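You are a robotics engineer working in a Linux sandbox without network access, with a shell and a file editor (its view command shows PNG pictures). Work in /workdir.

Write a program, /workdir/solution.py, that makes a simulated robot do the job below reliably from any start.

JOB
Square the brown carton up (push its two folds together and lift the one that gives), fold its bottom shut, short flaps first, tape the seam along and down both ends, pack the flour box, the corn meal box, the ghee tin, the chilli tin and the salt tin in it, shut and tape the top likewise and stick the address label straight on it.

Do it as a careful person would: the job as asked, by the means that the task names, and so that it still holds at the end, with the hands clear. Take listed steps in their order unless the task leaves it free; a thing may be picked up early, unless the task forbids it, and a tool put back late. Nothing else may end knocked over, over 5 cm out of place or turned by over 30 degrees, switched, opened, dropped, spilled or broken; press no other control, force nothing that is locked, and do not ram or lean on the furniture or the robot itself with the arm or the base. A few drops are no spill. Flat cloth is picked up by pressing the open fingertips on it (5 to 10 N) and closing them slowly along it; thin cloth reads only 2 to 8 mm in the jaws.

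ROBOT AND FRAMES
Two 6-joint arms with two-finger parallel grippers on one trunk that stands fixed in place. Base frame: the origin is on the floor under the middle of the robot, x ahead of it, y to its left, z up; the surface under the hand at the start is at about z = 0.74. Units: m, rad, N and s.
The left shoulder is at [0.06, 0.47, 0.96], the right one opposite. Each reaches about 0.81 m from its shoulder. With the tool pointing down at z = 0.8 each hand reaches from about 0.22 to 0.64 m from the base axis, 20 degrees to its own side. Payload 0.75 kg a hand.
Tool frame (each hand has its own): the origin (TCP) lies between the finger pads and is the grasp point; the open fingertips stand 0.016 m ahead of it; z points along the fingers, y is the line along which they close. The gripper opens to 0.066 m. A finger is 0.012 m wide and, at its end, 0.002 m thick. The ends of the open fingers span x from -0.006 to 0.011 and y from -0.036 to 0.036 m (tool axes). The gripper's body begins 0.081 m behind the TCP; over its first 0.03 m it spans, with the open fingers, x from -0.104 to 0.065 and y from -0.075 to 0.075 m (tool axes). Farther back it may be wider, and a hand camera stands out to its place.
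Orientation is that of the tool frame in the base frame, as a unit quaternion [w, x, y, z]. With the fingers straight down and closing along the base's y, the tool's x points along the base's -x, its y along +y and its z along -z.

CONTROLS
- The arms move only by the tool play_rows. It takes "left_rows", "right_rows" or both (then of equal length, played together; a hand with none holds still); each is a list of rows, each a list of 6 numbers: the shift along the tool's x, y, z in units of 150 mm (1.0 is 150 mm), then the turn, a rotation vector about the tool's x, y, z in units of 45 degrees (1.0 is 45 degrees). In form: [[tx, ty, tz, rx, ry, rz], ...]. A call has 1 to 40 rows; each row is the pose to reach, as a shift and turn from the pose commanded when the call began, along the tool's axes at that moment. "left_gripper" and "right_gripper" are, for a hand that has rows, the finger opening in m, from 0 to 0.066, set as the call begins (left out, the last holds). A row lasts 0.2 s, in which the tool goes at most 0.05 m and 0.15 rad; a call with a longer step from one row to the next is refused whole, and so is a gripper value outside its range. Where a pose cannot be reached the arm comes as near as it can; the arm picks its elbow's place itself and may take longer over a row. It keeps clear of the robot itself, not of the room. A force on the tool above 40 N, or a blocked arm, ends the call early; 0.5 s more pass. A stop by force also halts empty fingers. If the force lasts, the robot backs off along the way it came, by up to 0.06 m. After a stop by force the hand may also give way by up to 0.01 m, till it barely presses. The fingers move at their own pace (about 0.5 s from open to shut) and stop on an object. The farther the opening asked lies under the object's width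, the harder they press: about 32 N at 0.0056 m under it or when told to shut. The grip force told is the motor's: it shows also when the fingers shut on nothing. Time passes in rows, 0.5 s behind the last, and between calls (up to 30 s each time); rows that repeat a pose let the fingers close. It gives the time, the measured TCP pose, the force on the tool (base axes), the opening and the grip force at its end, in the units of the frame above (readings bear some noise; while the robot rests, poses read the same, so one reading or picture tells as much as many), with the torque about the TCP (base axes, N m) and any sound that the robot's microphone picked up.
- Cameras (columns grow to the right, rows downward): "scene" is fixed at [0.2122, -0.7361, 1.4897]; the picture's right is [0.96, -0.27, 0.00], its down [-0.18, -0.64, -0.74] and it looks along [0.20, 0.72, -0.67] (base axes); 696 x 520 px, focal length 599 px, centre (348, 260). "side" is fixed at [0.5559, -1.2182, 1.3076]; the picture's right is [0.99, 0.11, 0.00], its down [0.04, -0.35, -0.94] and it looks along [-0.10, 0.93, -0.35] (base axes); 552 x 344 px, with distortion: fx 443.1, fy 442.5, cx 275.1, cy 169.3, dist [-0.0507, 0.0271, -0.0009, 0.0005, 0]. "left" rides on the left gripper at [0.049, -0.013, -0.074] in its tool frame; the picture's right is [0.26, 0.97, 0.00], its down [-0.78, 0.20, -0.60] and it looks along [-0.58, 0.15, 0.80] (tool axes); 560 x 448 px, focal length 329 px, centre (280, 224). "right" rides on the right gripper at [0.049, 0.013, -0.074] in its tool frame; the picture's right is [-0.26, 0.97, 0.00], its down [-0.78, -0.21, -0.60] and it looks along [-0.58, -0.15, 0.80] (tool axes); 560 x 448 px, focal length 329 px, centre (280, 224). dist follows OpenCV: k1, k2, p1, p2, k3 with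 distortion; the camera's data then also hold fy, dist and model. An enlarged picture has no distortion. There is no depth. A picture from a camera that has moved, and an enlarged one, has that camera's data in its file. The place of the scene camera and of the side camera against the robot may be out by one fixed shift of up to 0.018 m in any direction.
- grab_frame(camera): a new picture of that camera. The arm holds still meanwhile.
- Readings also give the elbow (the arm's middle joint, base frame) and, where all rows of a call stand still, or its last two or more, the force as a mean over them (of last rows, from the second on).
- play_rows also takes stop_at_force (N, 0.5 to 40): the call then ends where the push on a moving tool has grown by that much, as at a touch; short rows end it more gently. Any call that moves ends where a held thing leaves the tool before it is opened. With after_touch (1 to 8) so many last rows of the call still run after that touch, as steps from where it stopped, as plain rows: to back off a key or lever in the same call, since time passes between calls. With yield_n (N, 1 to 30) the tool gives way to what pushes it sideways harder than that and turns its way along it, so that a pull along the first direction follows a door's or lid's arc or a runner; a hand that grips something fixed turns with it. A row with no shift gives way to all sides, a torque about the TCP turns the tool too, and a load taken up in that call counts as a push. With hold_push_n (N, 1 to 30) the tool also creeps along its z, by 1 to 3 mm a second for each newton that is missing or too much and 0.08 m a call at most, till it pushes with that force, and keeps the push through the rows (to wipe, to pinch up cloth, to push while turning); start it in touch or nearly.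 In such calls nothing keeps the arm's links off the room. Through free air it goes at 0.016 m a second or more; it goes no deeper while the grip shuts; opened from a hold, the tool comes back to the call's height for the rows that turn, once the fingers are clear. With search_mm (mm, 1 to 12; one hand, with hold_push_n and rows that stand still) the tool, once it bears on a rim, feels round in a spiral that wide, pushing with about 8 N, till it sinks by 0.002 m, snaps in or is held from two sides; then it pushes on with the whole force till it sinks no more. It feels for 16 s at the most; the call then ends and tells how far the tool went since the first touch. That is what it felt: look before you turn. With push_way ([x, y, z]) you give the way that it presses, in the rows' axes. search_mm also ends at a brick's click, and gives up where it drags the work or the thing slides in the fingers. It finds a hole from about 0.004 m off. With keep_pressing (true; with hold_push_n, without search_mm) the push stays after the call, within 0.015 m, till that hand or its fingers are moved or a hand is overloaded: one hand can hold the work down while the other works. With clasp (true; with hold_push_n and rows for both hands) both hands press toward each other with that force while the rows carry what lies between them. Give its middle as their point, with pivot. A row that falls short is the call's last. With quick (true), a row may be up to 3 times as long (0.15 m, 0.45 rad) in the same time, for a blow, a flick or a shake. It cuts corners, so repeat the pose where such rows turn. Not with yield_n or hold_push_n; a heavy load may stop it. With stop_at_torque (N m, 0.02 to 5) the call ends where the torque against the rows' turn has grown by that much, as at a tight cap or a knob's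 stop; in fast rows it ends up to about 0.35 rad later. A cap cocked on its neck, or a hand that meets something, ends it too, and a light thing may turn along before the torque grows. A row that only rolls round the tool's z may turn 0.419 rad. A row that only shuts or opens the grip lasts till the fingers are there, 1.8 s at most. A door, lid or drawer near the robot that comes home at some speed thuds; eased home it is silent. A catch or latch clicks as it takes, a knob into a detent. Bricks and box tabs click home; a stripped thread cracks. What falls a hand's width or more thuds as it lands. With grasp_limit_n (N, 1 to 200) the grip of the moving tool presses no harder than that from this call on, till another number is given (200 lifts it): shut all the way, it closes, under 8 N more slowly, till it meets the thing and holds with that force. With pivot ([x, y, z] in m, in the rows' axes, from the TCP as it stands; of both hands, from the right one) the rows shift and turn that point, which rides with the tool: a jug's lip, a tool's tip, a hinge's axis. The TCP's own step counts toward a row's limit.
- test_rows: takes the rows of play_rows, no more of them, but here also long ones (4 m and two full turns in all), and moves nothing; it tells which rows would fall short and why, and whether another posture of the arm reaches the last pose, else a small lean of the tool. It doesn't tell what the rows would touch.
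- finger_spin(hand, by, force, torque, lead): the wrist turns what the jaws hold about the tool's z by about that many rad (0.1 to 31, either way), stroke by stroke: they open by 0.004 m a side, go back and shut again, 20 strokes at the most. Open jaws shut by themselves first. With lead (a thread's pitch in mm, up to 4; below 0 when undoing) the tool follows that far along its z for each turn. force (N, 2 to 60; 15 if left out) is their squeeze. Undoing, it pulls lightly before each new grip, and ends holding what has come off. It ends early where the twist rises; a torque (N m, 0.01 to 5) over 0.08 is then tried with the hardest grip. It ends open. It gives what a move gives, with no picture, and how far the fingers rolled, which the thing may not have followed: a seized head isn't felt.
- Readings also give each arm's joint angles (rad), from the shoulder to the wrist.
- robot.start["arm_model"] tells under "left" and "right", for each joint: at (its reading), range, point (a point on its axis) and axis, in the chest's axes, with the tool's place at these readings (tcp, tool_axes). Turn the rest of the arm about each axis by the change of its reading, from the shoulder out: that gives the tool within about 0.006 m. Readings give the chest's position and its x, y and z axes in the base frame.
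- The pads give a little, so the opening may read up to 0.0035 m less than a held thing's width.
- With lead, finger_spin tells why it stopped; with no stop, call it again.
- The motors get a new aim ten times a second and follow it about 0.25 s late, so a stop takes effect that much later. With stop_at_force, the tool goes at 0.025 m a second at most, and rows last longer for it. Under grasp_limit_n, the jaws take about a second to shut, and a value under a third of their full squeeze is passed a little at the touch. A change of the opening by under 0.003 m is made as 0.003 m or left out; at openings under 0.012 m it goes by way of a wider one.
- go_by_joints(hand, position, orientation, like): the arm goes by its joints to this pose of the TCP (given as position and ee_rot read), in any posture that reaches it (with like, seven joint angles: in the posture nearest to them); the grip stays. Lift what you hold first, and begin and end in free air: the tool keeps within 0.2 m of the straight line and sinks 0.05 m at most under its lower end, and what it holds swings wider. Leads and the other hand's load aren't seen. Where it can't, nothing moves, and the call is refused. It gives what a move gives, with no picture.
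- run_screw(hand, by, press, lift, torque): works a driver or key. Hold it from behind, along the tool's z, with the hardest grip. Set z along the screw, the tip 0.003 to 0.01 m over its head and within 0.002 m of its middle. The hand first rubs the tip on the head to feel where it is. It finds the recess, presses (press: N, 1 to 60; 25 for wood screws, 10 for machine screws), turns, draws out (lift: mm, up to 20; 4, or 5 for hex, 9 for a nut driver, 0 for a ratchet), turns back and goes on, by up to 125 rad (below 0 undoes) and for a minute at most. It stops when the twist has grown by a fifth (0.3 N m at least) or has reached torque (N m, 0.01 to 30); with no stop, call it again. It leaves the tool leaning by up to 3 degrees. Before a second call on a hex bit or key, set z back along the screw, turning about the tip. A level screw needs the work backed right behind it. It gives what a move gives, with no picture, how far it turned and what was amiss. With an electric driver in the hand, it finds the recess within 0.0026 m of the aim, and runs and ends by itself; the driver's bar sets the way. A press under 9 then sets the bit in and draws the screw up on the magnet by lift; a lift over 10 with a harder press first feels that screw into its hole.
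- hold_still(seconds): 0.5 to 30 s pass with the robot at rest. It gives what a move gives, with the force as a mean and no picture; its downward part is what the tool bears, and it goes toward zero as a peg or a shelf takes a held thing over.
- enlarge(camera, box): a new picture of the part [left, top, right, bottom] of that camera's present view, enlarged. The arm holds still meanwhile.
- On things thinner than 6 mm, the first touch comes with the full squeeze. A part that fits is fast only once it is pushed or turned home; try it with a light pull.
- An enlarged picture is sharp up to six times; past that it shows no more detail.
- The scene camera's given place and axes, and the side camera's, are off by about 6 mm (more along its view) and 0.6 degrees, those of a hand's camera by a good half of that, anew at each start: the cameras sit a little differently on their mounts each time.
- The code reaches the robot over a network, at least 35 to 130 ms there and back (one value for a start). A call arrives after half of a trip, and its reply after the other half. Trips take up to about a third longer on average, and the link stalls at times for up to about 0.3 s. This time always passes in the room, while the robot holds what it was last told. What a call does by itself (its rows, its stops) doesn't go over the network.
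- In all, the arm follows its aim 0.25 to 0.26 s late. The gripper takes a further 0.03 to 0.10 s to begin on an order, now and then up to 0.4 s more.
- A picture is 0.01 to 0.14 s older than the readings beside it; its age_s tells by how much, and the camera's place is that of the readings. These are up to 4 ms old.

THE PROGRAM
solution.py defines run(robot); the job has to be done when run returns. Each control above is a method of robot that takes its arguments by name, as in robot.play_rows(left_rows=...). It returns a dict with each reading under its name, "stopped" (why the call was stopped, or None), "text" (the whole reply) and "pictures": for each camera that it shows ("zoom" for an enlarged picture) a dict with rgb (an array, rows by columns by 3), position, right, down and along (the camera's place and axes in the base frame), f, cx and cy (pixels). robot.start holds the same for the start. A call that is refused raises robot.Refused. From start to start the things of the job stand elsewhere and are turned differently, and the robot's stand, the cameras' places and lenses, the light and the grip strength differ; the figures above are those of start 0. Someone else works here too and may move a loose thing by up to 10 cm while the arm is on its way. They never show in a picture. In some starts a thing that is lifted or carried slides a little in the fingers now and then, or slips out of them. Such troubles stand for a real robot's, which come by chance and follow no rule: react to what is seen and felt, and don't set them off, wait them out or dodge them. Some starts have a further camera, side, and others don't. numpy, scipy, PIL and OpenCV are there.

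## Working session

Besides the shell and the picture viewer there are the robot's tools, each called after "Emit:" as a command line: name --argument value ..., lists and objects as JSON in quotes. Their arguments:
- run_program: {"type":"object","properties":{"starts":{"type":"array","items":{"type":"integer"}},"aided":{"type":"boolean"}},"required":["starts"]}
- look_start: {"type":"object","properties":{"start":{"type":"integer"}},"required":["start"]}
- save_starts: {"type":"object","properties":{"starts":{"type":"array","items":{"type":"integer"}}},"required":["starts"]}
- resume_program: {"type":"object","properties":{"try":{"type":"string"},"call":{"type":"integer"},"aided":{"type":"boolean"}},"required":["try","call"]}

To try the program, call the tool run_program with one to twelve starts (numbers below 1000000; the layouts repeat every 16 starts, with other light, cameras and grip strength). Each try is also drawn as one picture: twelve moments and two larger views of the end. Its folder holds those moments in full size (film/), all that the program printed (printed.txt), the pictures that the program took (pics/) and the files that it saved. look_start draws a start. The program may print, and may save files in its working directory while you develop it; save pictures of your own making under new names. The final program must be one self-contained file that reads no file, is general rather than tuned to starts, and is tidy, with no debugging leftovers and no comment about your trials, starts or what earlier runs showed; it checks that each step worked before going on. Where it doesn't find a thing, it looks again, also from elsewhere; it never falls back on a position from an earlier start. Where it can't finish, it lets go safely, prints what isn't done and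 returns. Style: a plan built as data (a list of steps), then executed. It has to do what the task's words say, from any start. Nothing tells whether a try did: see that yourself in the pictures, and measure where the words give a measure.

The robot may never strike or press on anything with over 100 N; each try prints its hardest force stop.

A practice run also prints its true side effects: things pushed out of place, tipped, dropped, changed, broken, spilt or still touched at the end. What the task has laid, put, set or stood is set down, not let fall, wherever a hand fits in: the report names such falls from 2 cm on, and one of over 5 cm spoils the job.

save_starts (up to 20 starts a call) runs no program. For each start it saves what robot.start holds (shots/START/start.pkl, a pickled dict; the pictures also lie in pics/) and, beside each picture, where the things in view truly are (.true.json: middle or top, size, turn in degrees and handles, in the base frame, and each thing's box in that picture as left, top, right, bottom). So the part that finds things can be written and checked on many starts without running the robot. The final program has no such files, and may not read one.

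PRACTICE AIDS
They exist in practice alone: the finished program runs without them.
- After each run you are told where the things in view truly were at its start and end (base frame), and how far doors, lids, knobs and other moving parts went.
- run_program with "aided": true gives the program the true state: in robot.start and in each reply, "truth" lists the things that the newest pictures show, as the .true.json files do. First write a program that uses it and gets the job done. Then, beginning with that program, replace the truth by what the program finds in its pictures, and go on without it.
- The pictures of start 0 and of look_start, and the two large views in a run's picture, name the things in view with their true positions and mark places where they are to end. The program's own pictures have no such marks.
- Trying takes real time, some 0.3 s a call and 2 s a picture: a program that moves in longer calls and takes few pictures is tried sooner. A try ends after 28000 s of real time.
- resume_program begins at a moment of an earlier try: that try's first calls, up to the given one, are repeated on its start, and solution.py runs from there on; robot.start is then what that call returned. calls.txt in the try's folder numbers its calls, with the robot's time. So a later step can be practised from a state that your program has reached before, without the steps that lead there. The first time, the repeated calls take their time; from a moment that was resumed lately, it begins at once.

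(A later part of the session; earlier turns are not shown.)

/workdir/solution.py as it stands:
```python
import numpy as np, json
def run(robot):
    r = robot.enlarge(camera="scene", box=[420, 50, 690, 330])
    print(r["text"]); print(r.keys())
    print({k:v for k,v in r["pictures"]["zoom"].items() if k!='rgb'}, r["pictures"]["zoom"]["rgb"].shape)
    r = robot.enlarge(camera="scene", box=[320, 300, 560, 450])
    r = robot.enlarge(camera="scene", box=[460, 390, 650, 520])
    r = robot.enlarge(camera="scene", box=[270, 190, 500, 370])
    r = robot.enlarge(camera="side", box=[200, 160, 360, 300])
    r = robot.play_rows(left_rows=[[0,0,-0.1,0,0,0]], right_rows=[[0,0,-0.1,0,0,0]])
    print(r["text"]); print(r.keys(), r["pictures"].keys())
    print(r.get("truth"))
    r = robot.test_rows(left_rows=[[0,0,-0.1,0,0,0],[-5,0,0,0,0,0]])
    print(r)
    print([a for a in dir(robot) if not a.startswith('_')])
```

View /workdir/runs/002_start0/pics/001_zoom.png

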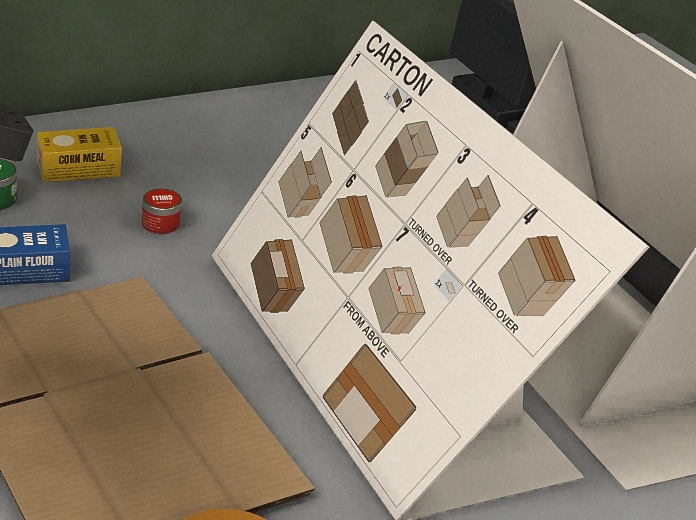

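View /workdir/runs/002_start0/pics/002_zoom.png

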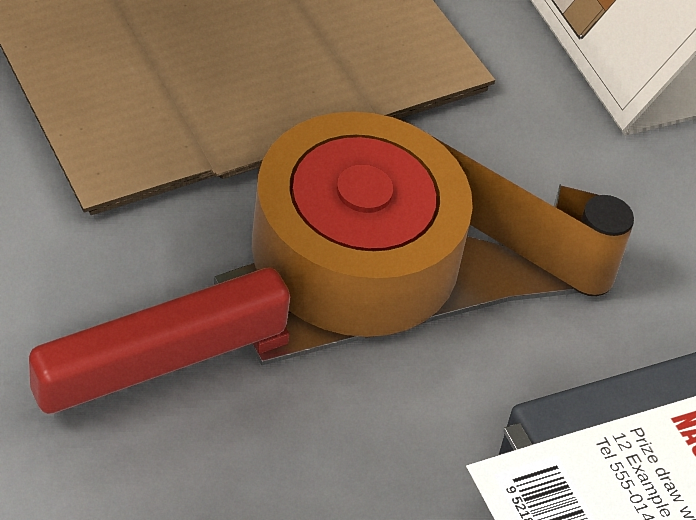

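View /workdir/runs/002_start0/pics/003_zoom.png

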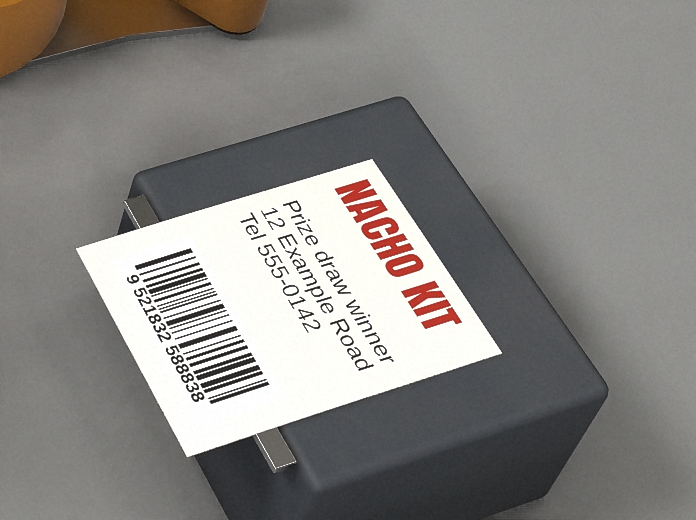

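View /workdir/runs/002_start0/pics/004_zoom.png

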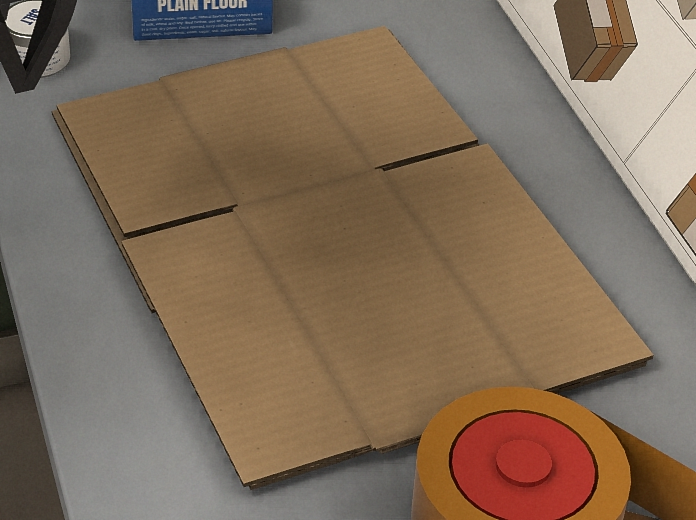

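View /workdir/runs/002_start0/film.png

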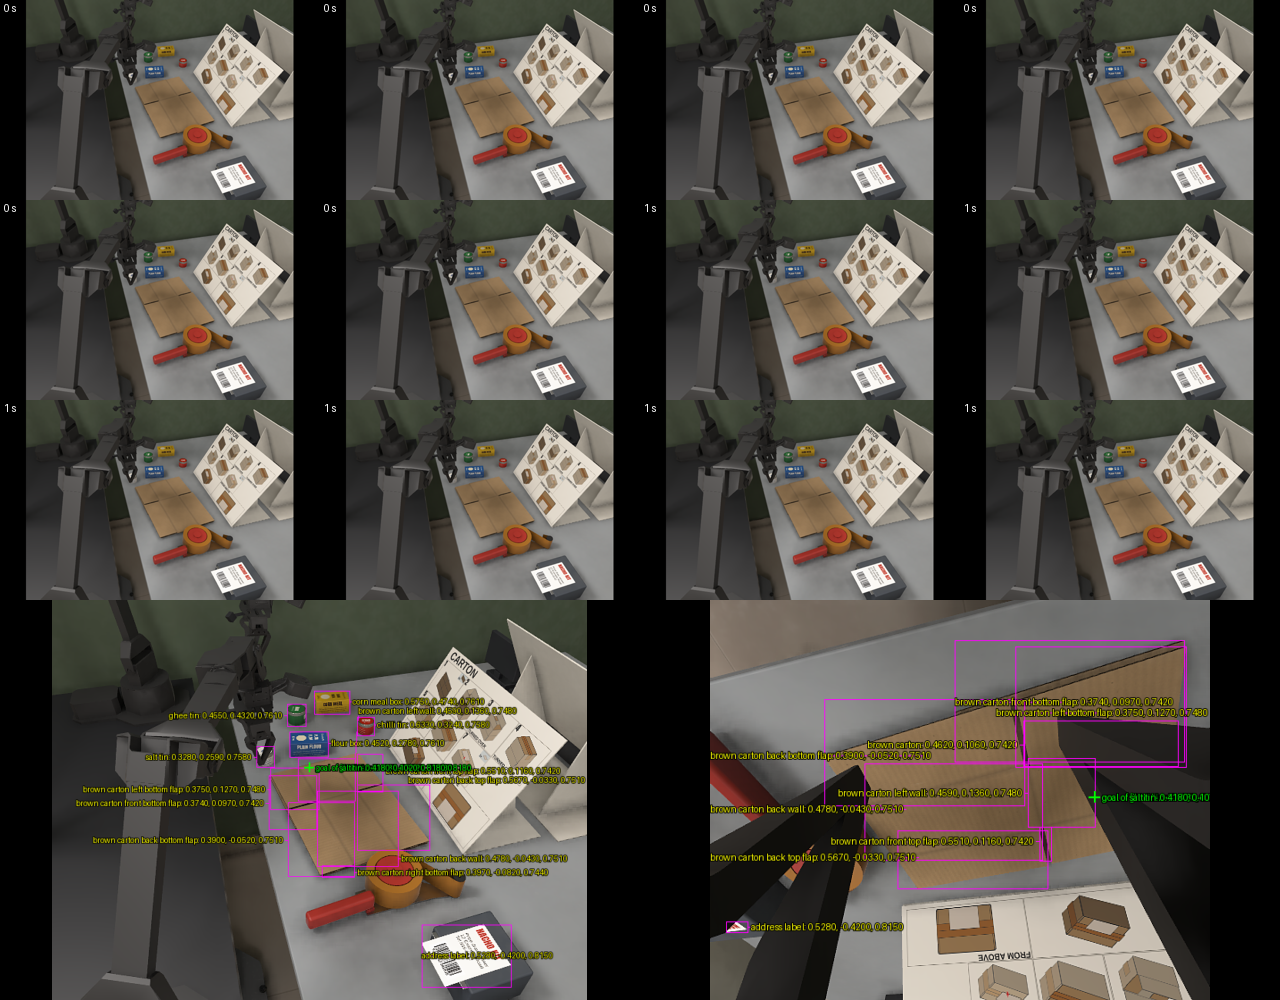

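```bash
mkdir -p /workdir/dev && cd /workdir/dev && cat > lib0.py <<'EOF'
import math, json, pickle
import numpy as np
import cv2
from scipy.spatial.transform import Rotation as Rot
np.set_printoptions(precision=4, suppress=True, linewidth=200)
TABLE = 0.74
UP = np.array([0., 0., 1.])
rad = math.radians
deg = math.degrees

def unit(v):
    v = np.asarray(v, float)
    return v / np.linalg.norm(v)

def rotm(axis, angle):
    return Rot.from_rotvec(unit(axis) * angle).as_matrix()

def pose(p, R=None):
    T = np.eye(4)
    T[:3, 3] = p
    if R is not None:
        T[:3, :3] = R
    return T

def inv(T):
    return pose(-T[:3, :3].T @ T[:3, 3], T[:3, :3].T)

def at(T, p):
    return np.asarray(p, float) @ T[:3, :3].T + T[:3, 3]

def axes(z, y=None, x=None):
    z = unit(z)
    if y is not None:
        y = unit(np.asarray(y, float) - z * np.dot(y, z))
        return np.column_stack([np.cross(y, z), y, z])
    x = unit(np.asarray(x, float) - z * np.dot(x, z))
    return np.column_stack([x, np.cross(z, x), z])

def shifted(T, d):
    return pose(T[:3, 3] + np.asarray(d, float), T[:3, :3])

def rotvec(R):
    return Rot.from_matrix(R).as_rotvec()

def blend(A, B, s):
    return pose(A[:3, 3] + s * (B[:3, 3] - A[:3, 3]),
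                A[:3, :3] @ Rot.from_rotvec(s * rotvec(A[:3, :3].T @ B[:3, :3])).as_matrix())

def apart(A, B):
    return np.linalg.norm(A[:3, 3] - B[:3, 3]), np.linalg.norm(rotvec(A[:3, :3].T @ B[:3, :3]))

def from_quat(p, q):
    return pose(p, Rot.from_quat([q[1], q[2], q[3], q[0]]).as_matrix())

def quat(T):
    x, y, z, w = Rot.from_matrix(T[:3, :3]).as_quat()
    return [float(w), float(x), float(y), float(z)]

def rod(a, t):
    K = np.array([[0, -a[2], a[1]], [a[2], 0, -a[0]], [-a[1], a[0], 0]])
    return np.eye(3) + math.sin(t) * K + (1 - math.cos(t)) * K @ K

class Kin:
    def __init__(self, model, chest):
        use = [0, 1, 3, 4, 5, 6]
        self.q0 = np.array(model["at"])[use]
        self.lim = np.array(model["range"])[use]
        self.pt = np.array(model["point"])[use] + chest
        self.ax = np.array([unit(model["axis"][i]) for i in use])
        R = np.array(model["tool_axes"]).T
        self.T0 = pose(np.array(model["tcp"]) + chest, axes(R[:, 2], y=R[:, 1]))

    def fk(self, q):
        R, t = np.eye(3), np.zeros(3)
        pts, axs = [], []
        for i in range(6):
            pts.append(R @ self.pt[i] + t)
            axs.append(R @ self.ax[i])
            Ri = rod(self.ax[i], q[i] - self.q0[i])
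            t = t + R @ (self.pt[i] - Ri @ self.pt[i])
            R = R @ Ri
        return pose(t, R) @ self.T0, np.array(pts), np.array(axs)

    def ik(self, T, q, n=40):
        q = np.array(q, float)
        for _ in range(n):
            F, pts, axs = self.fk(q)
            e = np.r_[T[:3, 3] - F[:3, 3], 0.2 * rotvec(T[:3, :3] @ F[:3, :3].T)]
            if np.linalg.norm(e) < 1e-4:
                break
            J = np.vstack([np.cross(axs, F[:3, 3] - pts).T, 0.2 * axs.T])
            d = J.T @ np.linalg.solve(J @ J.T + 1e-4 * np.eye(6), e)
            q = np.clip(q + d * min(1, 0.4 / np.abs(d).max()), self.lim[:, 0], self.lim[:, 1])
        return q, np.linalg.norm(e)

CAM = {"left": pose([0.049, -0.013, -0.074], axes([-0.58, 0.15, 0.80], x=[0.26, 0.97, 0])),
       "right": pose([0.049, 0.013, -0.074], axes([-0.58, -0.15, 0.80], x=[-0.26, 0.97, 0]))}

class Arm:
    def __init__(self, name, start):
        self.name = name
        self.kin = Kin(start["arm_model"][name], np.array(start["chest position"])) if "arm_model" in start else None
        self.read(start)
        self.cmd = self.T.copy()

    def read(self, r):
        n = self.name
        self.T = from_quat(r[n + "_position"], r[n + "_ee_rot"])
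        self.q = np.array(r[n + "_joint angles"])[[0, 1, 3, 4, 5, 6]]
        self.F = np.array(r[n + "_contact_force"])
        self.M = np.array(r[n + "_torque"])
        self.gap = r[n + "_finger_gap"]
        self.gf = r[n + "_gripper_force"]

    @property
    def p(self):
        return self.T[:3, 3]

class Bot:
    def __init__(self, robot):
        self.robot = robot
        self.L, self.R = Arm("left", robot.start), Arm("right", robot.start)
        self.arms = {"left": self.L, "right": self.R}
        self.last = robot.start
        self.verbose = True

    def took(self, r):
        self.last = r
        if "left_position" in r:
            self.L.read(r); self.R.read(r)
        return r

    def show(self, tag=""):
        for a in (self.L, self.R):
            e = a.T[:3, 3] - a.cmd[:3, 3]
            print(f"{tag} t={self.last.get('clock')} {a.name[0]} p={a.p} err={np.round(e*1000,1)} rot={np.round(np.degrees(rotvec(a.T[:3,:3]@a.cmd[:3,:3].T)),1)} F={a.F} gap={a.gap} gf={a.gf} q={np.round(a.q,2)}")
        if self.last.get("stopped"): print("  STOP", self.last["stopped"])
        for k in self.last:
            if k not in ("stopped","text","clock","truth","pictures","chest position","chest axes","arm_model") and not k.startswith(("left_","right_")) and "joints allow" not in k:
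                print("  NOTE", k, self.last[k])

    def move(self, left=None, right=None, step=0.03, turn=0.12, lg=None, rg=None, rest=0, **opts):
        ways = {}
        for n, w in (("left", left), ("right", right)):
            if w is not None:
                ways[n] = [w] if isinstance(w, np.ndarray) else list(w)
        for n, g in (("left", lg), ("right", rg)):
            if g is not None and n not in ways:
                ways[n] = [self.arms[n].cmd]
        m = max(len(w) for w in ways.values())
        for n in ways:
            ways[n] = [self.arms[n].cmd] + ways[n] + [ways[n][-1]] * (m - len(ways[n]))
        rows = {n: [] for n in ways}
        for i in range(m):
            k = max(max(1, math.ceil(apart(w[i], w[i + 1])[0] / step), math.ceil(apart(w[i], w[i + 1])[1] / turn)) for w in ways.values())
            for n, w in ways.items():
                rows[n] += [blend(w[i], w[i + 1], (j + 1) / k) for j in range(k)]
        for n in rows:
            rows[n] += [rows[n][-1]] * rest
        total = len(next(iter(rows.values())))
        for i in range(0, total, 40):
            kw = dict(opts)
            for n in rows:
                Ci = inv(self.arms[n].cmd)
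                rel = [Ci @ T for T in rows[n][i:i + 40]]
                kw[n + "_rows"] = [[float(v) for v in np.r_[D[:3, 3] / 0.15, rotvec(D[:3, :3]) / (math.pi / 4)]] for D in rel]
            if i == 0:
                if lg is not None: kw["left_gripper"] = float(lg)
                if rg is not None: kw["right_gripper"] = float(rg)
            r = self.took(self.robot.play_rows(**kw))
            for n in rows:
                a = self.arms[n]
                a.cmd = a.T.copy() if r["stopped"] else rows[n][i:i + 40][-1]
            if r["stopped"]:
                break
        if self.verbose: self.show("mv")
        return r

    def joints(self, name, T, like=None):
        kw = {}
        if like is not None:
            kw["like"] = [float(v) for v in (like[0], like[1], 0, *like[2:])]
        r = self.took(self.robot.go_by_joints(hand=name, position=[float(v) for v in T[:3, 3]], orientation=quat(T), **kw))
        self.arms[name].cmd = T.copy()
        if self.verbose: self.show("gj")
        return r

    def pic(self, cam, box=None):
        r = self.robot.grab_frame(camera=cam) if box is None else self.robot.enlarge(camera=cam, box=[int(v) for v in box])
        if "truth" in r: self.truth = {t["name"]: t for t in r["truth"]}
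        return r["pictures"][cam if box is None else "zoom"]

def look_pose(name, eye, target, down):
    z = unit(np.array(target, float) - eye)
    return pose(eye, axes(z, y=down)) @ inv(CAM[name])
EOF
cat > e1.py <<'EOF'
def run(robot):
    b = Bot(robot)
    b.show("start")
    # board
    T = look_pose("left", np.array([0.40, 0.12, 1.08]), [0.70, 0.08, 0.86], UP)
    print(b.L.kin.ik(T, b.L.q))
    b.move(right=pose([0.30, -0.25, 0.98], b.R.cmd[:3,:3]))
    b.move(left=T)
    b.pic("left")
    b.pic("left", [140, 40, 420, 264])
    b.pic("left", [140, 200, 420, 424])
    b.move(left=pose([0.34, 0.30, 1.02], axes([0,0,-1], y=[0,1,0])))
    for eye, tgt, dn in (([0.47,-0.26,1.02],[0.50,-0.25,0.77],[1,0,0]),
                     ([0.55,-0.24,0.95],[0.58,-0.24,0.77],[1,0,0]),
                     ([0.46,-0.36,0.95],[0.58,-0.24,0.77],[0,0,1]),
                     ([0.46,-0.15,0.95],[0.58,-0.24,0.77],[0,0,1]),
                     ):
        T = look_pose("right", np.array(eye), tgt, dn)
        print(b.R.kin.ik(T, b.R.q))
        b.move(right=T)
        b.pic("right")
        print(b.truth.get("red tape gun"))
        b.pic("right", [170, 120, 390, 296])
EOF
cat > mk.sh <<'EOF'
#!/bin/bash
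cd /workdir/dev; cat "$@" > /workdir/solution.py; python3 -m py_compile /workdir/solution.py
EOF
chmod +x mk.sh; ./mk.sh lib0.py e1.py
```

```text
(no output)
```

Emit:
run_program --starts '[0]' --aided true

```text
start 0: the program ran to its end; ended at 16 s after 18 calls; force stops 0; side effects: none; picture: runs/003_start0/film.png
truly, at the start (base frame, m): brown carton middle [0.462, 0.106, 0.742], turned -84.0 degrees; flour box middle [0.452, 0.278, 0.761], turned -101.0 degrees; brown carton inside top [0.418, 0.102, 0.818], turned -84.0 degrees; corn meal box middle [0.575, 0.474, 0.761], turned -98.0 degrees; ghee tin middle [0.455, 0.432, 0.761], turned 67.0 degrees; chilli tin middle [0.633, 0.324, 0.758], turned 168.0 degrees; salt tin middle [0.328, 0.259, 0.758], turned -134.0 degrees; address label middle [0.528, -0.42, 0.815], turned -88.0 degrees; brown carton back bottom flap middle [0.39, -0.052, 0.751], turned to 0.0 degrees (shut 90.0, open 0.0); brown carton front bottom flap middle [0.374, 0.097, 0.742], turned to 0.0 degrees (shut 90.0, open 0.0); brown carton left bottom flap middle [0.375, 0.127, 0.748], turned to 0.0 degrees (shut 90.0, open 0.0); brown carton right bottom flap middle [0.397, -0.082, 0.744], turned to -0.0 degrees (shut 90.0, open 0.0); brown carton back wall middle [0.478, -0.043, 0.751], turned to 178.0 degrees (shut 90.0, open 0.0); brown carton left wall middle [0.459, 0.136, 0.748], turned to 2.0 degrees (shut 90.0, open 0.0); brown carton back top flap middle [0.567, -0.033, 0.751], turned to 0.0 degrees (shut 90.0, open 0.0); brown carton front top flap middle [0.551, 0.116, 0.742], turned to 0.0 degrees (shut 90.0, open 0.0)
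truly, at the end (base frame, m): flour box middle [0.452, 0.278, 0.761], turned -101.0 degrees; brown carton inside top [0.418, 0.102, 0.818], turned -84.0 degrees; corn meal box middle [0.575, 0.474, 0.761], turned -98.0 degrees; ghee tin middle [0.455, 0.432, 0.761], turned 67.0 degrees; chilli tin middle [0.633, 0.324, 0.758], turned 168.0 degrees; salt tin middle [0.328, 0.259, 0.758], turned -134.0 degrees; address label middle [0.528, -0.42, 0.815], turned -88.0 degrees; red tape gun middle [0.459, -0.231, 0.769], turned 7.0 degrees; brown carton right bottom flap middle [0.397, -0.082, 0.744], turned to -0.0 degrees (shut 90.0, open 0.0); brown carton back wall middle [0.478, -0.043, 0.751], turned to 178.0 degrees (shut 90.0, open 0.0); brown carton back bottom flap middle [0.39, -0.052, 0.751], turned to 0.0 degrees (shut 90.0, open 0.0); brown carton right top flap middle [0.566, -0.064, 0.744], turned to -0.0 degrees (shut 90.0, open 0.0); brown carton back top flap middle [0.567, -0.033, 0.751], turned to 0.0 degrees (shut 90.0, open 0.0); label feeder middle [0.554, -0.419, 0.777], turned -88.0 degrees; brown carton left bottom flap middle [0.375, 0.127, 0.748], turned to 0.0 degrees (shut 90.0, open 0.0); brown carton left wall middle [0.459, 0.136, 0.748], turned to 2.0 degrees (shut 90.0, open 0.0)
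truly, parts that move: brown carton back bottom flap turns from 90 (shut) to 0 (open) degrees: 0 at the start, 0 to 0 on the way, 0 at the end; brown carton front bottom flap turns from 90 (shut) to 0 (open) degrees: 0 at the start, 0 to 0 on the way, 0 at the end; brown carton left bottom flap turns from 90 (shut) to 0 (open) degrees: 0 at the start, 0 to 0 on the way, 0 at the end; brown carton right bottom flap turns from 90 (shut) to 0 (open) degrees: -0 at the start, -0 to -0 on the way, -0 at the end; brown carton back wall turns from 90 (shut) to 0 (open) degrees: 178 at the start, 178 to 178 on the way, 178 at the end; brown carton left wall turns from 90 (shut) to 0 (open) degrees: 2 at the start, 2 to 2 on the way, 2 at the end; brown carton back top flap turns from 90 (shut) to 0 (open) degrees: 0 at the start, 0 to 0 on the way, 0 at the end; brown carton front top flap turns from 90 (shut) to 0 (open) degrees: 0 at the start, 0 to 0 on the way, 0 at the end
.3812, 0.8051, 0.8382, 0.2347, 1.9708, 0.1493]), np.float64(1.9280679046698728e-05))
mv t=8.9 l p=[0.3425 0.3001 1.0179] err=[ 2.5  0.1 -2.1] rot=[ 0.3 -0.1 -0.3] F=[ 7.6 -5.9  1.2] gap=0.0659 gf=0.2 q=[ 0.55 -0.09  1.81 -0.01  1.42  0.54]
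mv t=8.9 r p=[ 0.4756 -0.2573  0.9292] err=[-1.3 -0.5 -1.4] rot=[ 0.5 -0.1 -0.3] F=[-14.9  -5.6  -2.3] gap=0.0659 gf=0.0 q=[0.38 0.79 0.86 0.24 1.95 0.14]
{'name': 'red tape gun', 'centre': [0.459, -0.231, 0.769], 'size': [0.307, 0.125, 0.058], 'yaw': 7.0, 'tilt': 0, 'foot_top_z': [0.74, 0.798], 'handles': [[0.368, -0.259, 0.769]]}
(array([0.3702, 1.2217, 0.064 , 0.1874, 2.1829, 0.1797]), np.float64(0.04241252112093955))
mv t=10.3 l p=[0.3423 0.3003 1.0179] err=[ 2.3  0.3 -2.1] rot=[ 0.5  0.  -0.3] F=[ 7.4 -5.2 -0.4] gap=0.0659 gf=0.2 q=[ 0.55 -0.09  1.81 -0.    1.42  0.54]
mv t=10.3 r p=[ 0.5167 -0.245   0.8954] err=[-44.3  -4.7  34.4] rot=[1.9 1.5 0.2] F=[-7.4 -2.1  1.5] gap=0.0659 gf=0.1 q=[0.38 1.16 0.26 0.25 2.17 0.2 ]
  NOTE right hand out of reach, approached as far as the arm can row 3 (row 3: joint 5 at its end (1 is at the shoulder); short by 0.029 m and 0.017 rad)
{'name': 'red tape gun', 'centre': [0.459, -0.231, 0.769], 'size': [0.307, 0.125, 0.058], 'yaw': 7.0, 'tilt': 0, 'foot_top_z': [0.74, 0.798], 'handles': [[0.368, -0.259, 0.769]]}
(array([ 0.3094,  0.4167,  1.6012,  0.0556,  1.0222, -0.7618]), np.float64(6.513903719178322e-07))
mv t=12.9 l p=[0.342  0.3004 1.0179] err=[ 2.   0.4 -2.1] rot=[ 0.5  0.  -0.3] F=[ 7.6 -3.3  0.2] gap=0.0659 gf=0.0 q=[ 0.55 -0.09  1.81 -0.    1.42  0.54]
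mv t=12.9 r p=[ 0.4577 -0.3265  0.909 ] err=[-44.1  -7.8  26.8] rot=[ 1.5  2.3 -0.2] F=[11.   3.6 -1.7] gap=0.0659 gf=0.0 q=[ 0.3   0.26  1.74  0.1   1.07 -0.78]
{'name': 'red tape gun', 'centre': [0.459, -0.231, 0.769], 'size': [0.307, 0.125, 0.058], 'yaw': 7.0, 'tilt': 0, 'foot_top_z': [0.74, 0.798], 'handles': [[0.368, -0.259, 0.769]]}
(array([ 0.5935,  0.6831,  1.1475, -0.0518,  1.2986,  0.9912]), np.float64(2.1863207390096274e-05))
mv t=16.1 l p=[0.3417 0.3005 1.018 ] err=[ 1.7  0.5 -2. ] rot=[ 0.5  0.  -0.2] F=[ 6.1 -4.3  0.5] gap=0.0659 gf=0.0 q=[ 0.55 -0.09  1.81 -0.    1.42  0.54]
mv t=16.1 r p=[ 0.4586 -0.1937  0.9176] err=[-44.8 -10.7  38.9] rot=[2.  1.5 0.1] F=[-10.3  -7.5  -1.1] gap=0.0659 gf=0.0 q=[ 0.61  0.49  1.35 -0.01  1.29  1.  ]
{'name': 'red tape gun', 'centre': [0.459, -0.231, 0.769], 'size': [0.307, 0.125, 0.058], 'yaw': 7.0, 'tilt': 0, 'foot_top_z': [0.74, 0.798], 'handles': [[0.368, -0.259, 0.769]]}
```

```bash
cd /workdir; cat > dev/mont.py <<'EOF'
#!/usr/bin/env python3
"""mont.py RUN [-c cols] [-s scale] ids...  -> /tmp/m.png ; ids are picture numbers or ranges a-b, or f (film)"""
import sys, glob, cv2, numpy as np, os
a = sys.argv[1:]
run = a.pop(0)
runs = sorted(glob.glob('/workdir/runs/*'))
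d = runs[-1] if run == 'l' else runs[int(run)] if run.startswith('-') else glob.glob(f'/workdir/runs/{int(run):03d}_*')[0]
cols, s, out = 2, 1.0, '/tmp/m.png'
while a and a[0] in ('-c', '-s', '-o'):
    k, v = a.pop(0), a.pop(0)
    if k == '-c': cols = int(v)
    elif k == '-s': s = float(v)
    else: out = v
fs = []
for x in a or ['1-999']:
    if x == 'f': fs += sorted(glob.glob(d + '/film/*.png')); continue
    if not x[0].isdigit(): fs += sorted(glob.glob(d + '/' + x)); continue
    lo, hi = (x.split('-') + [x])[:2] if '-' in x else (x, x)
    for i in range(int(lo), int(hi) + 1):
        fs += sorted(glob.glob(f'{d}/pics/{i:03d}_*.png'))
ims = []
for f in fs:
    im = cv2.imread(f)
    if s != 1: im = cv2.resize(im, None, fx=s, fy=s, interpolation=cv2.INTER_AREA)
    cv2.putText(im, os.path.basename(f)[:-4], (4, 16), 0, 0.55, (0, 255, 255), 2)
    ims.append(im)
H, W = max(i.shape[0] for i in ims), max(i.shape[1] for i in ims)
M = np.zeros((H * ((len(ims) + cols - 1) // cols), W * min(cols, len(ims)), 3), np.uint8)
for k, im in enumerate(ims):
    M[k // cols * H:k // cols * H + im.shape[0], k % cols * W:k % cols * W + im.shape[1]] = im
cv2.imwrite(out, M); print(d, len(ims), M.shape)
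EOF
chmod +x dev/mont.py; dev/mont.py l 1-3; dev/mont.py l -o /tmp/n.png 5 7 9 11; head -12 runs/003*/printed.txt
```

```text
/workdir/runs/003_start0 1 (448, 560, 3)
/workdir/runs/003_start0 2 (448, 1120, 3)
start t=0.0 l p=[0.3395 0.2978 1.0161] err=[0. 0. 0.] rot=[0. 0. 0.] F=[-0.6  0.  -0.9] gap=0.0659 gf=0.1 q=[ 0.55 -0.08  1.81  0.    1.43  0.55]
start t=0.0 r p=[0.2871 0.0147 0.9476] err=[0. 0. 0.] rot=[0. 0. 0.] F=[0.  0.2 0.4] gap=0.0659 gf=0.0 q=[1.13 0.7  0.88 0.   1.57 1.13]
(array([ 0.7864,  0.5084,  0.9893, -0.1861,  1.4094,  0.4034]), np.float64(8.171419840552188e-06))
mv t=2.4 l p=[0.3393 0.2977 1.016 ] err=[-0.2 -0.1 -0.1] rot=[0. 0. 0.] F=[ 3.  -2.3  1.9] gap=0.0659 gf=0.0 q=[ 0.55 -0.08  1.81  0.    1.43  0.55]
mv t=2.4 r p=[ 0.3003 -0.2484  0.9773] err=[ 0.3  1.6 -2.7] rot=[ 0.3  0.1 -0.1] F=[7.3 7.4 1.4] gap=0.0659 gf=0.2 q=[ 0.74 -0.06  1.92  0.    1.3   0.74]
mv t=4.6 l p=[0.4688 0.1132 1.0236] err=[-0.9  2.1 -0.7] rot=[0.  0.1 0.2] F=[-11.4  11.3  -4.8] gap=0.0659 gf=0.1 q=[ 0.78  0.5   1.   -0.19  1.41  0.41]
mv t=4.6 r p=[ 0.2992 -0.2489  0.9768] err=[-0.8  1.1 -3.2] rot=[ 0.2  0.1 -0.1] F=[7.7 6.4 1.1] gap=0.0659 gf=0.0 q=[ 0.74 -0.06  1.92  0.    1.29  0.74]
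mv t=7.0 l p=[0.3436 0.2998 1.0184] err=[ 3.6 -0.2 -1.6] rot=[ 0.3 -0.2 -0.3] F=[ 8.6 -5.2  0.9] gap=0.0659 gf=0.1 q=[ 0.55 -0.08  1.81 -0.01  1.42  0.54]
mv t=7.0 r p=[ 0.299  -0.249   0.9767] err=[-1.   1.  -3.3] rot=[ 0.3  0.1 -0.1] F=[6.  6.2 1.4] gap=0.0659 gf=0.0 q=[ 0.74 -0.06  1.92  0.    1.29  0.74]
(array([0.3812, 0.8051, 0.8382, 0.2347, 1.9708, 0.1493]), np.float64(1.9280679046698728e-05))
mv t=8.9 l p=[0.3425 0.3001 1.0179] err=[ 2.5  0.1 -2.1] rot=[ 0.3 -0.1 -0.3] F=[ 7.6 -5.9  1.2] gap=0.0659 gf=0.2 q=[ 0.55 -0.09  1.81 -0.01  1.42  0.54]
mv t=8.9 r p=[ 0.4756 -0.2573  0.9292] err=[-1.3 -0.5 -1.4] rot=[ 0.5 -0.1 -0.3] F=[-14.9  -5.6  -2.3] gap=0.0659 gf=0.0 q=[0.38 0.79 0.86 0.24 1.95 0.14]
```

View /tmp/m.png

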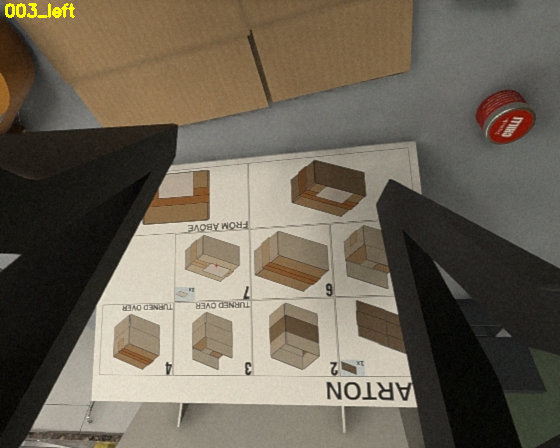

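View /tmp/n.png

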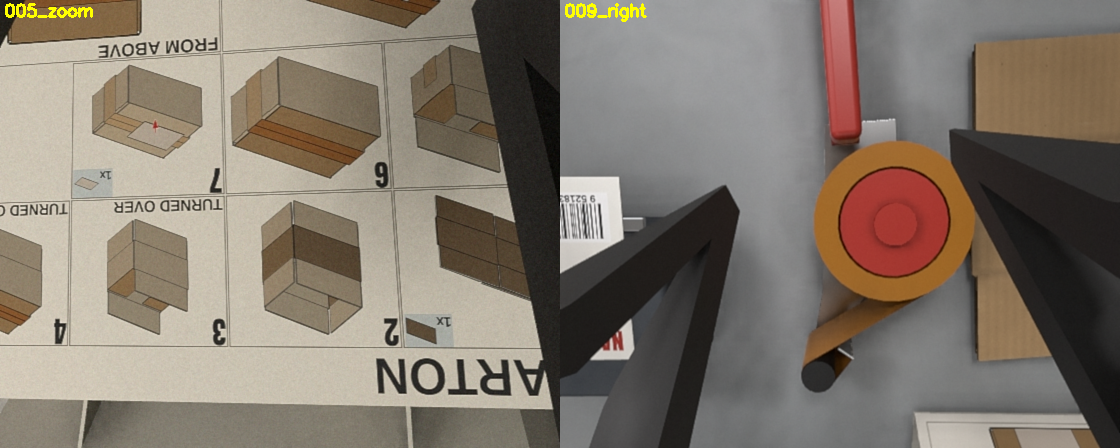

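```bash
cd /workdir; ls runs/003*/pics/*.png | xargs -n1 basename | tr '\n' ' '; dev/mont.py l -c 3 10-18; python3 -c "
import cv2,numpy as np
a=cv2.imread('runs/003_start0/pics/004_zoom.png');b=cv2.imread('runs/003_start0/pics/005_zoom.png')
cv2.imwrite('/tmp/n.png',cv2.resize(np.hstack([b,a])[::-1,::-1],None,fx=1.4,fy=1.4,interpolation=cv2.INTER_CUBIC))"
```

```text
000_left.png 000_right.png 000_scene.png 000_side.png 003_left.png 004_zoom.png 005_zoom.png 009_right.png 010_zoom.png 012_right.png 013_zoom.png 016_right.png 017_zoom.png 019_right.png 020_zoom.png /workdir/runs/003_start0 5 (896, 1680, 3)
```

View /tmp/m.png

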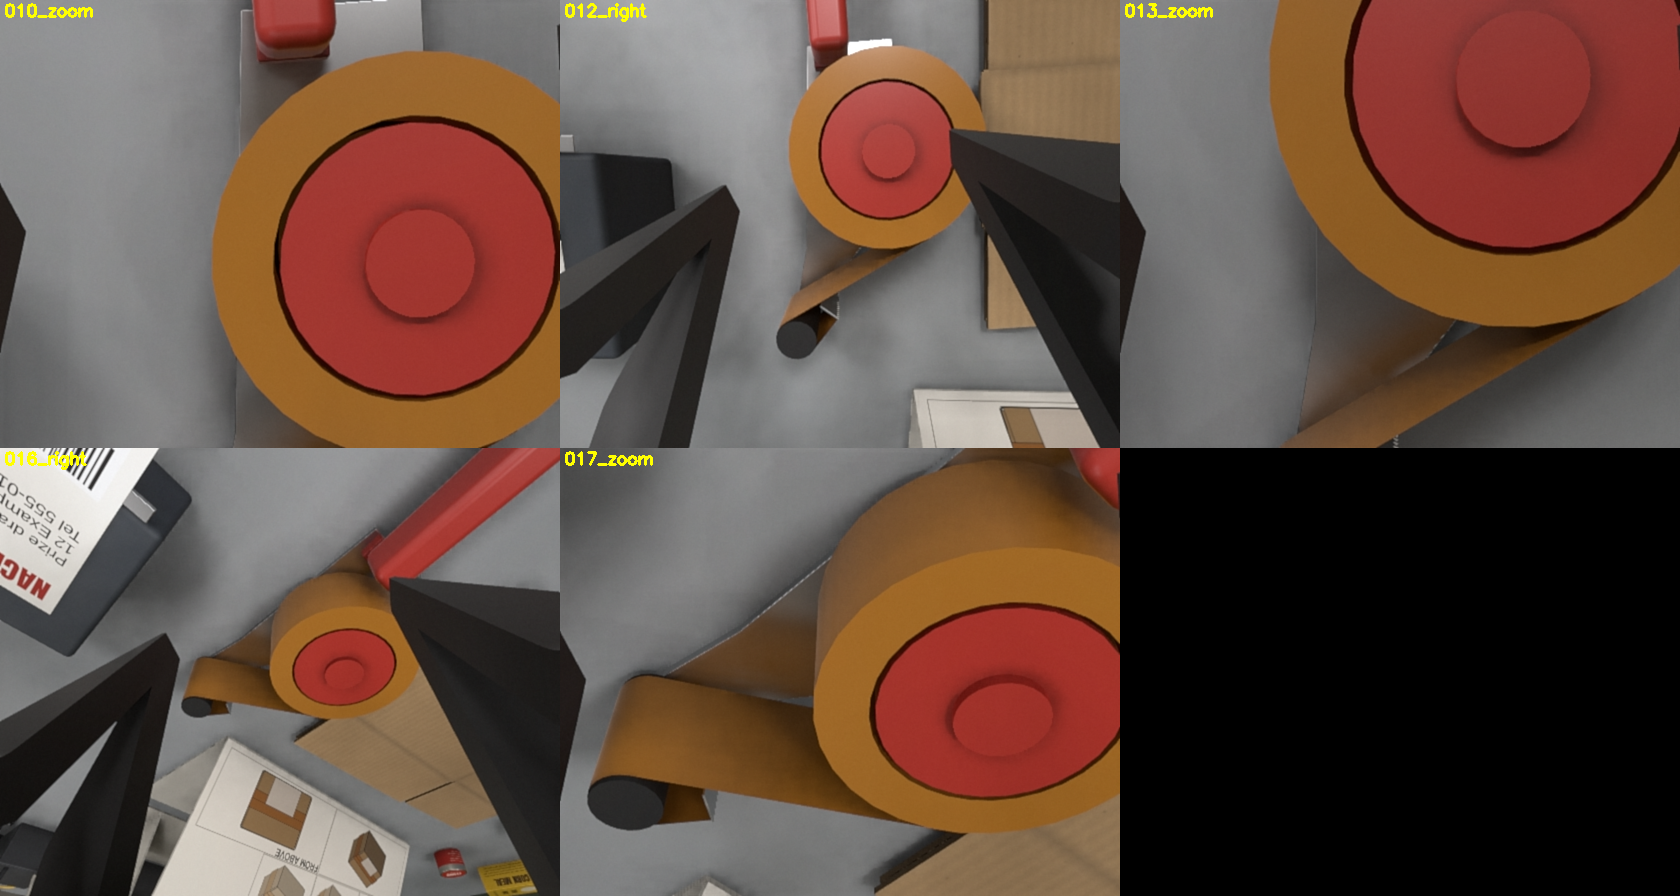

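View /tmp/n.png

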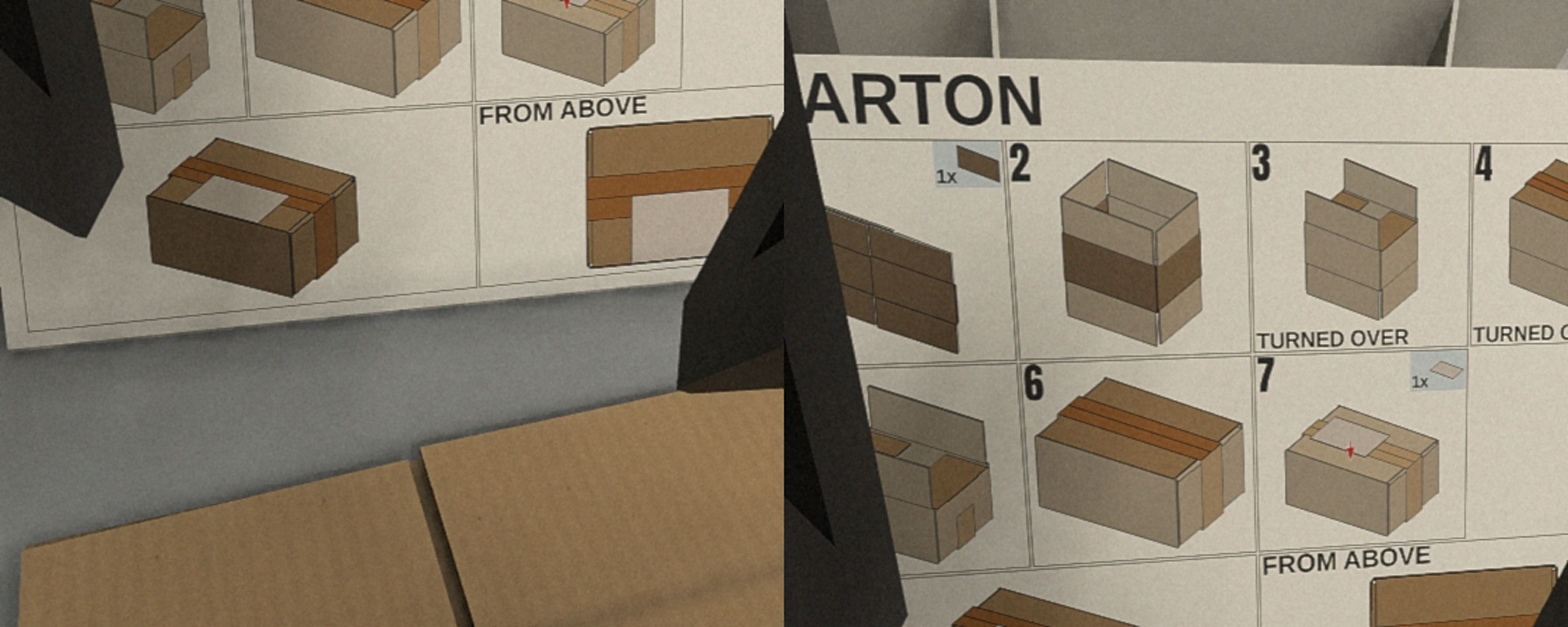

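```bash
cd /workdir/dev && cat > e2.py <<'EOF'
def proj(P, p):
    d = np.asarray(p) - P["position"]
    return np.array([P["cx"] + P["f"] * (d @ P["right"]) / (d @ P["along"]), P["cy"] + P["f"] * (d @ P["down"]) / (d @ P["along"])])
def zoom(b, cam, p, r):
    P = b.robot.start["pictures"][cam]
    u = proj(P, p); k = P["f"] * r / ((np.asarray(p) - P["position"]) @ P["along"])
    H, W = P["rgb"].shape[:2]
    return b.pic(cam, [max(0,u[0] - k * W / H), max(0,u[1] - k), min(W,u[0] + k * W / H), min(H,u[1] + k)])
def run(robot):
    b = Bot(robot); b.verbose=False
    S = robot.start["pictures"]["scene"]; print(robot.start["pictures"]["side"]["position"])
    p = np.array([0.42, 0.25, 1.05])
    v = unit(S["position"] - p)
    z = unit(-UP - v * (-UP @ v))
    for R, g in ((axes(z, y=v), 0.066), (axes(z, x=-v), 0.066), (axes(z, x=-v), 0.0)):
        b.move(left=pose(p, R), lg=g, rest=3); b.show()
        P = zoom(b, "scene", at(b.L.T, [0, 0, -0.07]), 0.12)
        pickle.dump((P, b.L.T), open(f"grip{b.last['clock']}.pkl", "wb"))
    b.pic("left")
EOF
./mk.sh lib0.py e2.py
```

```text
(no output)
```

Emit:
run_program --starts '[4]' --aided true

```text
start 4: the program ran to its end; ended at 11 s after 7 calls; force stops 0; side effects: none; picture: runs/004_start4/film.png
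truly, at the start (base frame, m): brown carton middle [0.47, 0.155, 0.742], turned -90.0 degrees; flour box middle [0.654, 0.399, 0.761], turned -104.0 degrees; brown carton inside top [0.425, 0.155, 0.818], turned -90.0 degrees; corn meal box middle [0.58, 0.515, 0.761], turned 138.0 degrees; ghee tin middle [0.398, 0.312, 0.761], turned 114.0 degrees; chilli tin middle [0.397, 0.517, 0.758], turned 169.0 degrees; salt tin middle [0.622, 0.294, 0.758], turned -123.0 degrees; address label middle [0.575, -0.36, 0.815], turned -90.0 degrees; brown carton back bottom flap middle [0.381, 0.005, 0.751], turned to 0.0 degrees (shut 90.0, open 0.0); brown carton front bottom flap middle [0.381, 0.155, 0.742], turned to 0.0 degrees (shut 90.0, open 0.0); brown carton back wall middle [0.47, 0.005, 0.751], turned to 178.0 degrees (shut 90.0, open 0.0); brown carton right wall middle [0.47, -0.025, 0.744], turned to 2.0 degrees (shut 90.0, open 0.0); brown carton left bottom flap middle [0.385, 0.185, 0.748], turned to 0.0 degrees (shut 90.0, open 0.0); brown carton left wall middle [0.47, 0.185, 0.748], turned to 2.0 degrees (shut 90.0, open 0.0); brown carton back top flap middle [0.559, 0.005, 0.751], turned to 0.0 degrees (shut 90.0, open 0.0); brown carton right top flap middle [0.555, -0.025, 0.744], turned to -0.0 degrees (shut 90.0, open 0.0)
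truly, at the end (base frame, m): flour box middle [0.654, 0.399, 0.761], turned -104.0 degrees; brown carton inside top [0.425, 0.155, 0.818], turned -90.0 degrees; corn meal box middle [0.58, 0.515, 0.761], turned 138.0 degrees; ghee tin middle [0.398, 0.312, 0.761], turned 114.0 degrees; chilli tin middle [0.397, 0.517, 0.758], turned 169.0 degrees; salt tin middle [0.622, 0.294, 0.758], turned -123.0 degrees; address label middle [0.575, -0.36, 0.815], turned -90.0 degrees; brown carton back bottom flap middle [0.381, 0.005, 0.751], turned to 0.0 degrees (shut 90.0, open 0.0); brown carton front bottom flap middle [0.381, 0.155, 0.742], turned to 0.0 degrees (shut 90.0, open 0.0); brown carton back wall middle [0.47, 0.005, 0.751], turned to 178.0 degrees (shut 90.0, open 0.0); brown carton right wall middle [0.47, -0.025, 0.744], turned to 2.0 degrees (shut 90.0, open 0.0); brown carton left bottom flap middle [0.385, 0.185, 0.748], turned to 0.0 degrees (shut 90.0, open 0.0); brown carton left wall middle [0.47, 0.185, 0.748], turned to 2.0 degrees (shut 90.0, open 0.0); brown carton left top flap middle [0.555, 0.185, 0.748], turned to 0.0 degrees (shut 90.0, open 0.0); brown carton back top flap middle [0.559, 0.005, 0.751], turned to 0.0 degrees (shut 90.0, open 0.0); brown carton right top flap middle [0.555, -0.025, 0.744], turned to -0.0 degrees (shut 90.0, open 0.0)
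truly, parts that move: brown carton back bottom flap turns from 90 (shut) to 0 (open) degrees: 0 at the start, 0 to 0 on the way, 0 at the end; brown carton front bottom flap turns from 90 (shut) to 0 (open) degrees: 0 at the start, 0 to 0 on the way, 0 at the end; brown carton back wall turns from 90 (shut) to 0 (open) degrees: 178 at the start, 178 to 178 on the way, 178 at the end; brown carton right wall turns from 90 (shut) to 0 (open) degrees: 2 at the start, 2 to 2 on the way, 2 at the end; brown carton left bottom flap turns from 90 (shut) to 0 (open) degrees: 0 at the start, 0 to 0 on the way, 0 at the end; brown carton left wall turns from 90 (shut) to 0 (open) degrees: 2 at the start, 2 to 2 on the way, 2 at the end; brown carton back top flap turns from 90 (shut) to 0 (open) degrees: 0 at the start, 0 to 0 on the way, 0 at the end; brown carton right top flap turns from 90 (shut) to 0 (open) degrees: -0 at the start, -0 to -0 on the way, -0 at the end
[-0.4061 -1.2691  1.5447]
 t=5.2 l p=[0.4176 0.2534 1.0472] err=[-2.4  3.4 -2.8] rot=[0.8 0.1 0.4] F=[-8.1  4.5 -3.5] gap=0.066 gf=0.2 q=[ 0.51 -0.05  1.73  0.08  1.08 -1.79]
 t=5.2 r p=[0.2874 0.0152 0.9471] err=[ 0.   0.1 -0.4] rot=[0.1 0.  0.1] F=[2.9 4.5 1.8] gap=0.066 gf=0.1 q=[1.13 0.7  0.88 0.   1.57 1.13]
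 t=9.2 l p=[0.4185 0.2513 1.0481] err=[-1.5  1.3 -1.9] rot=[ 0.6  0.1 -0.3] F=[-4.6  2.3 -1.8] gap=0.066 gf=0.0 q=[ 0.51 -0.05  1.72  0.08  1.08 -0.23]
 t=9.2 r p=[0.2874 0.0151 0.947 ] err=[ 0.   0.  -0.5] rot=[0.  0.  0.1] F=[1.5 3.6 1.6] gap=0.066 gf=0.1 q=[1.13 0.7  0.88 0.   1.57 1.13]
 t=11.1 l p=[0.4188 0.2514 1.0483] err=[-1.2  1.4 -1.7] rot=[0.5 0.2 0.1] F=[-6.8  3.8 -3.5] gap=0.0 gf=21.9 q=[ 0.51 -0.05  1.72  0.08  1.08 -0.22]
 t=11.1 r p=[0.2874 0.0151 0.947 ] err=[ 0.   0.  -0.5] rot=[0.  0.  0.1] F=[1.3 3.6 1.4] gap=0.066 gf=0.1 q=[1.13 0.7  0.88 0.   1.57 1.13]
```

```bash
cd /workdir; ls runs/004*/ ; dev/mont.py l 1-20
```

```text
calls.txt
film
film.png
grip11.1.pkl
grip5.2.pkl
grip9.2.pkl
pics
printed.txt
solution.py
/workdir/runs/004_start4 4 (1040, 1392, 3)
```

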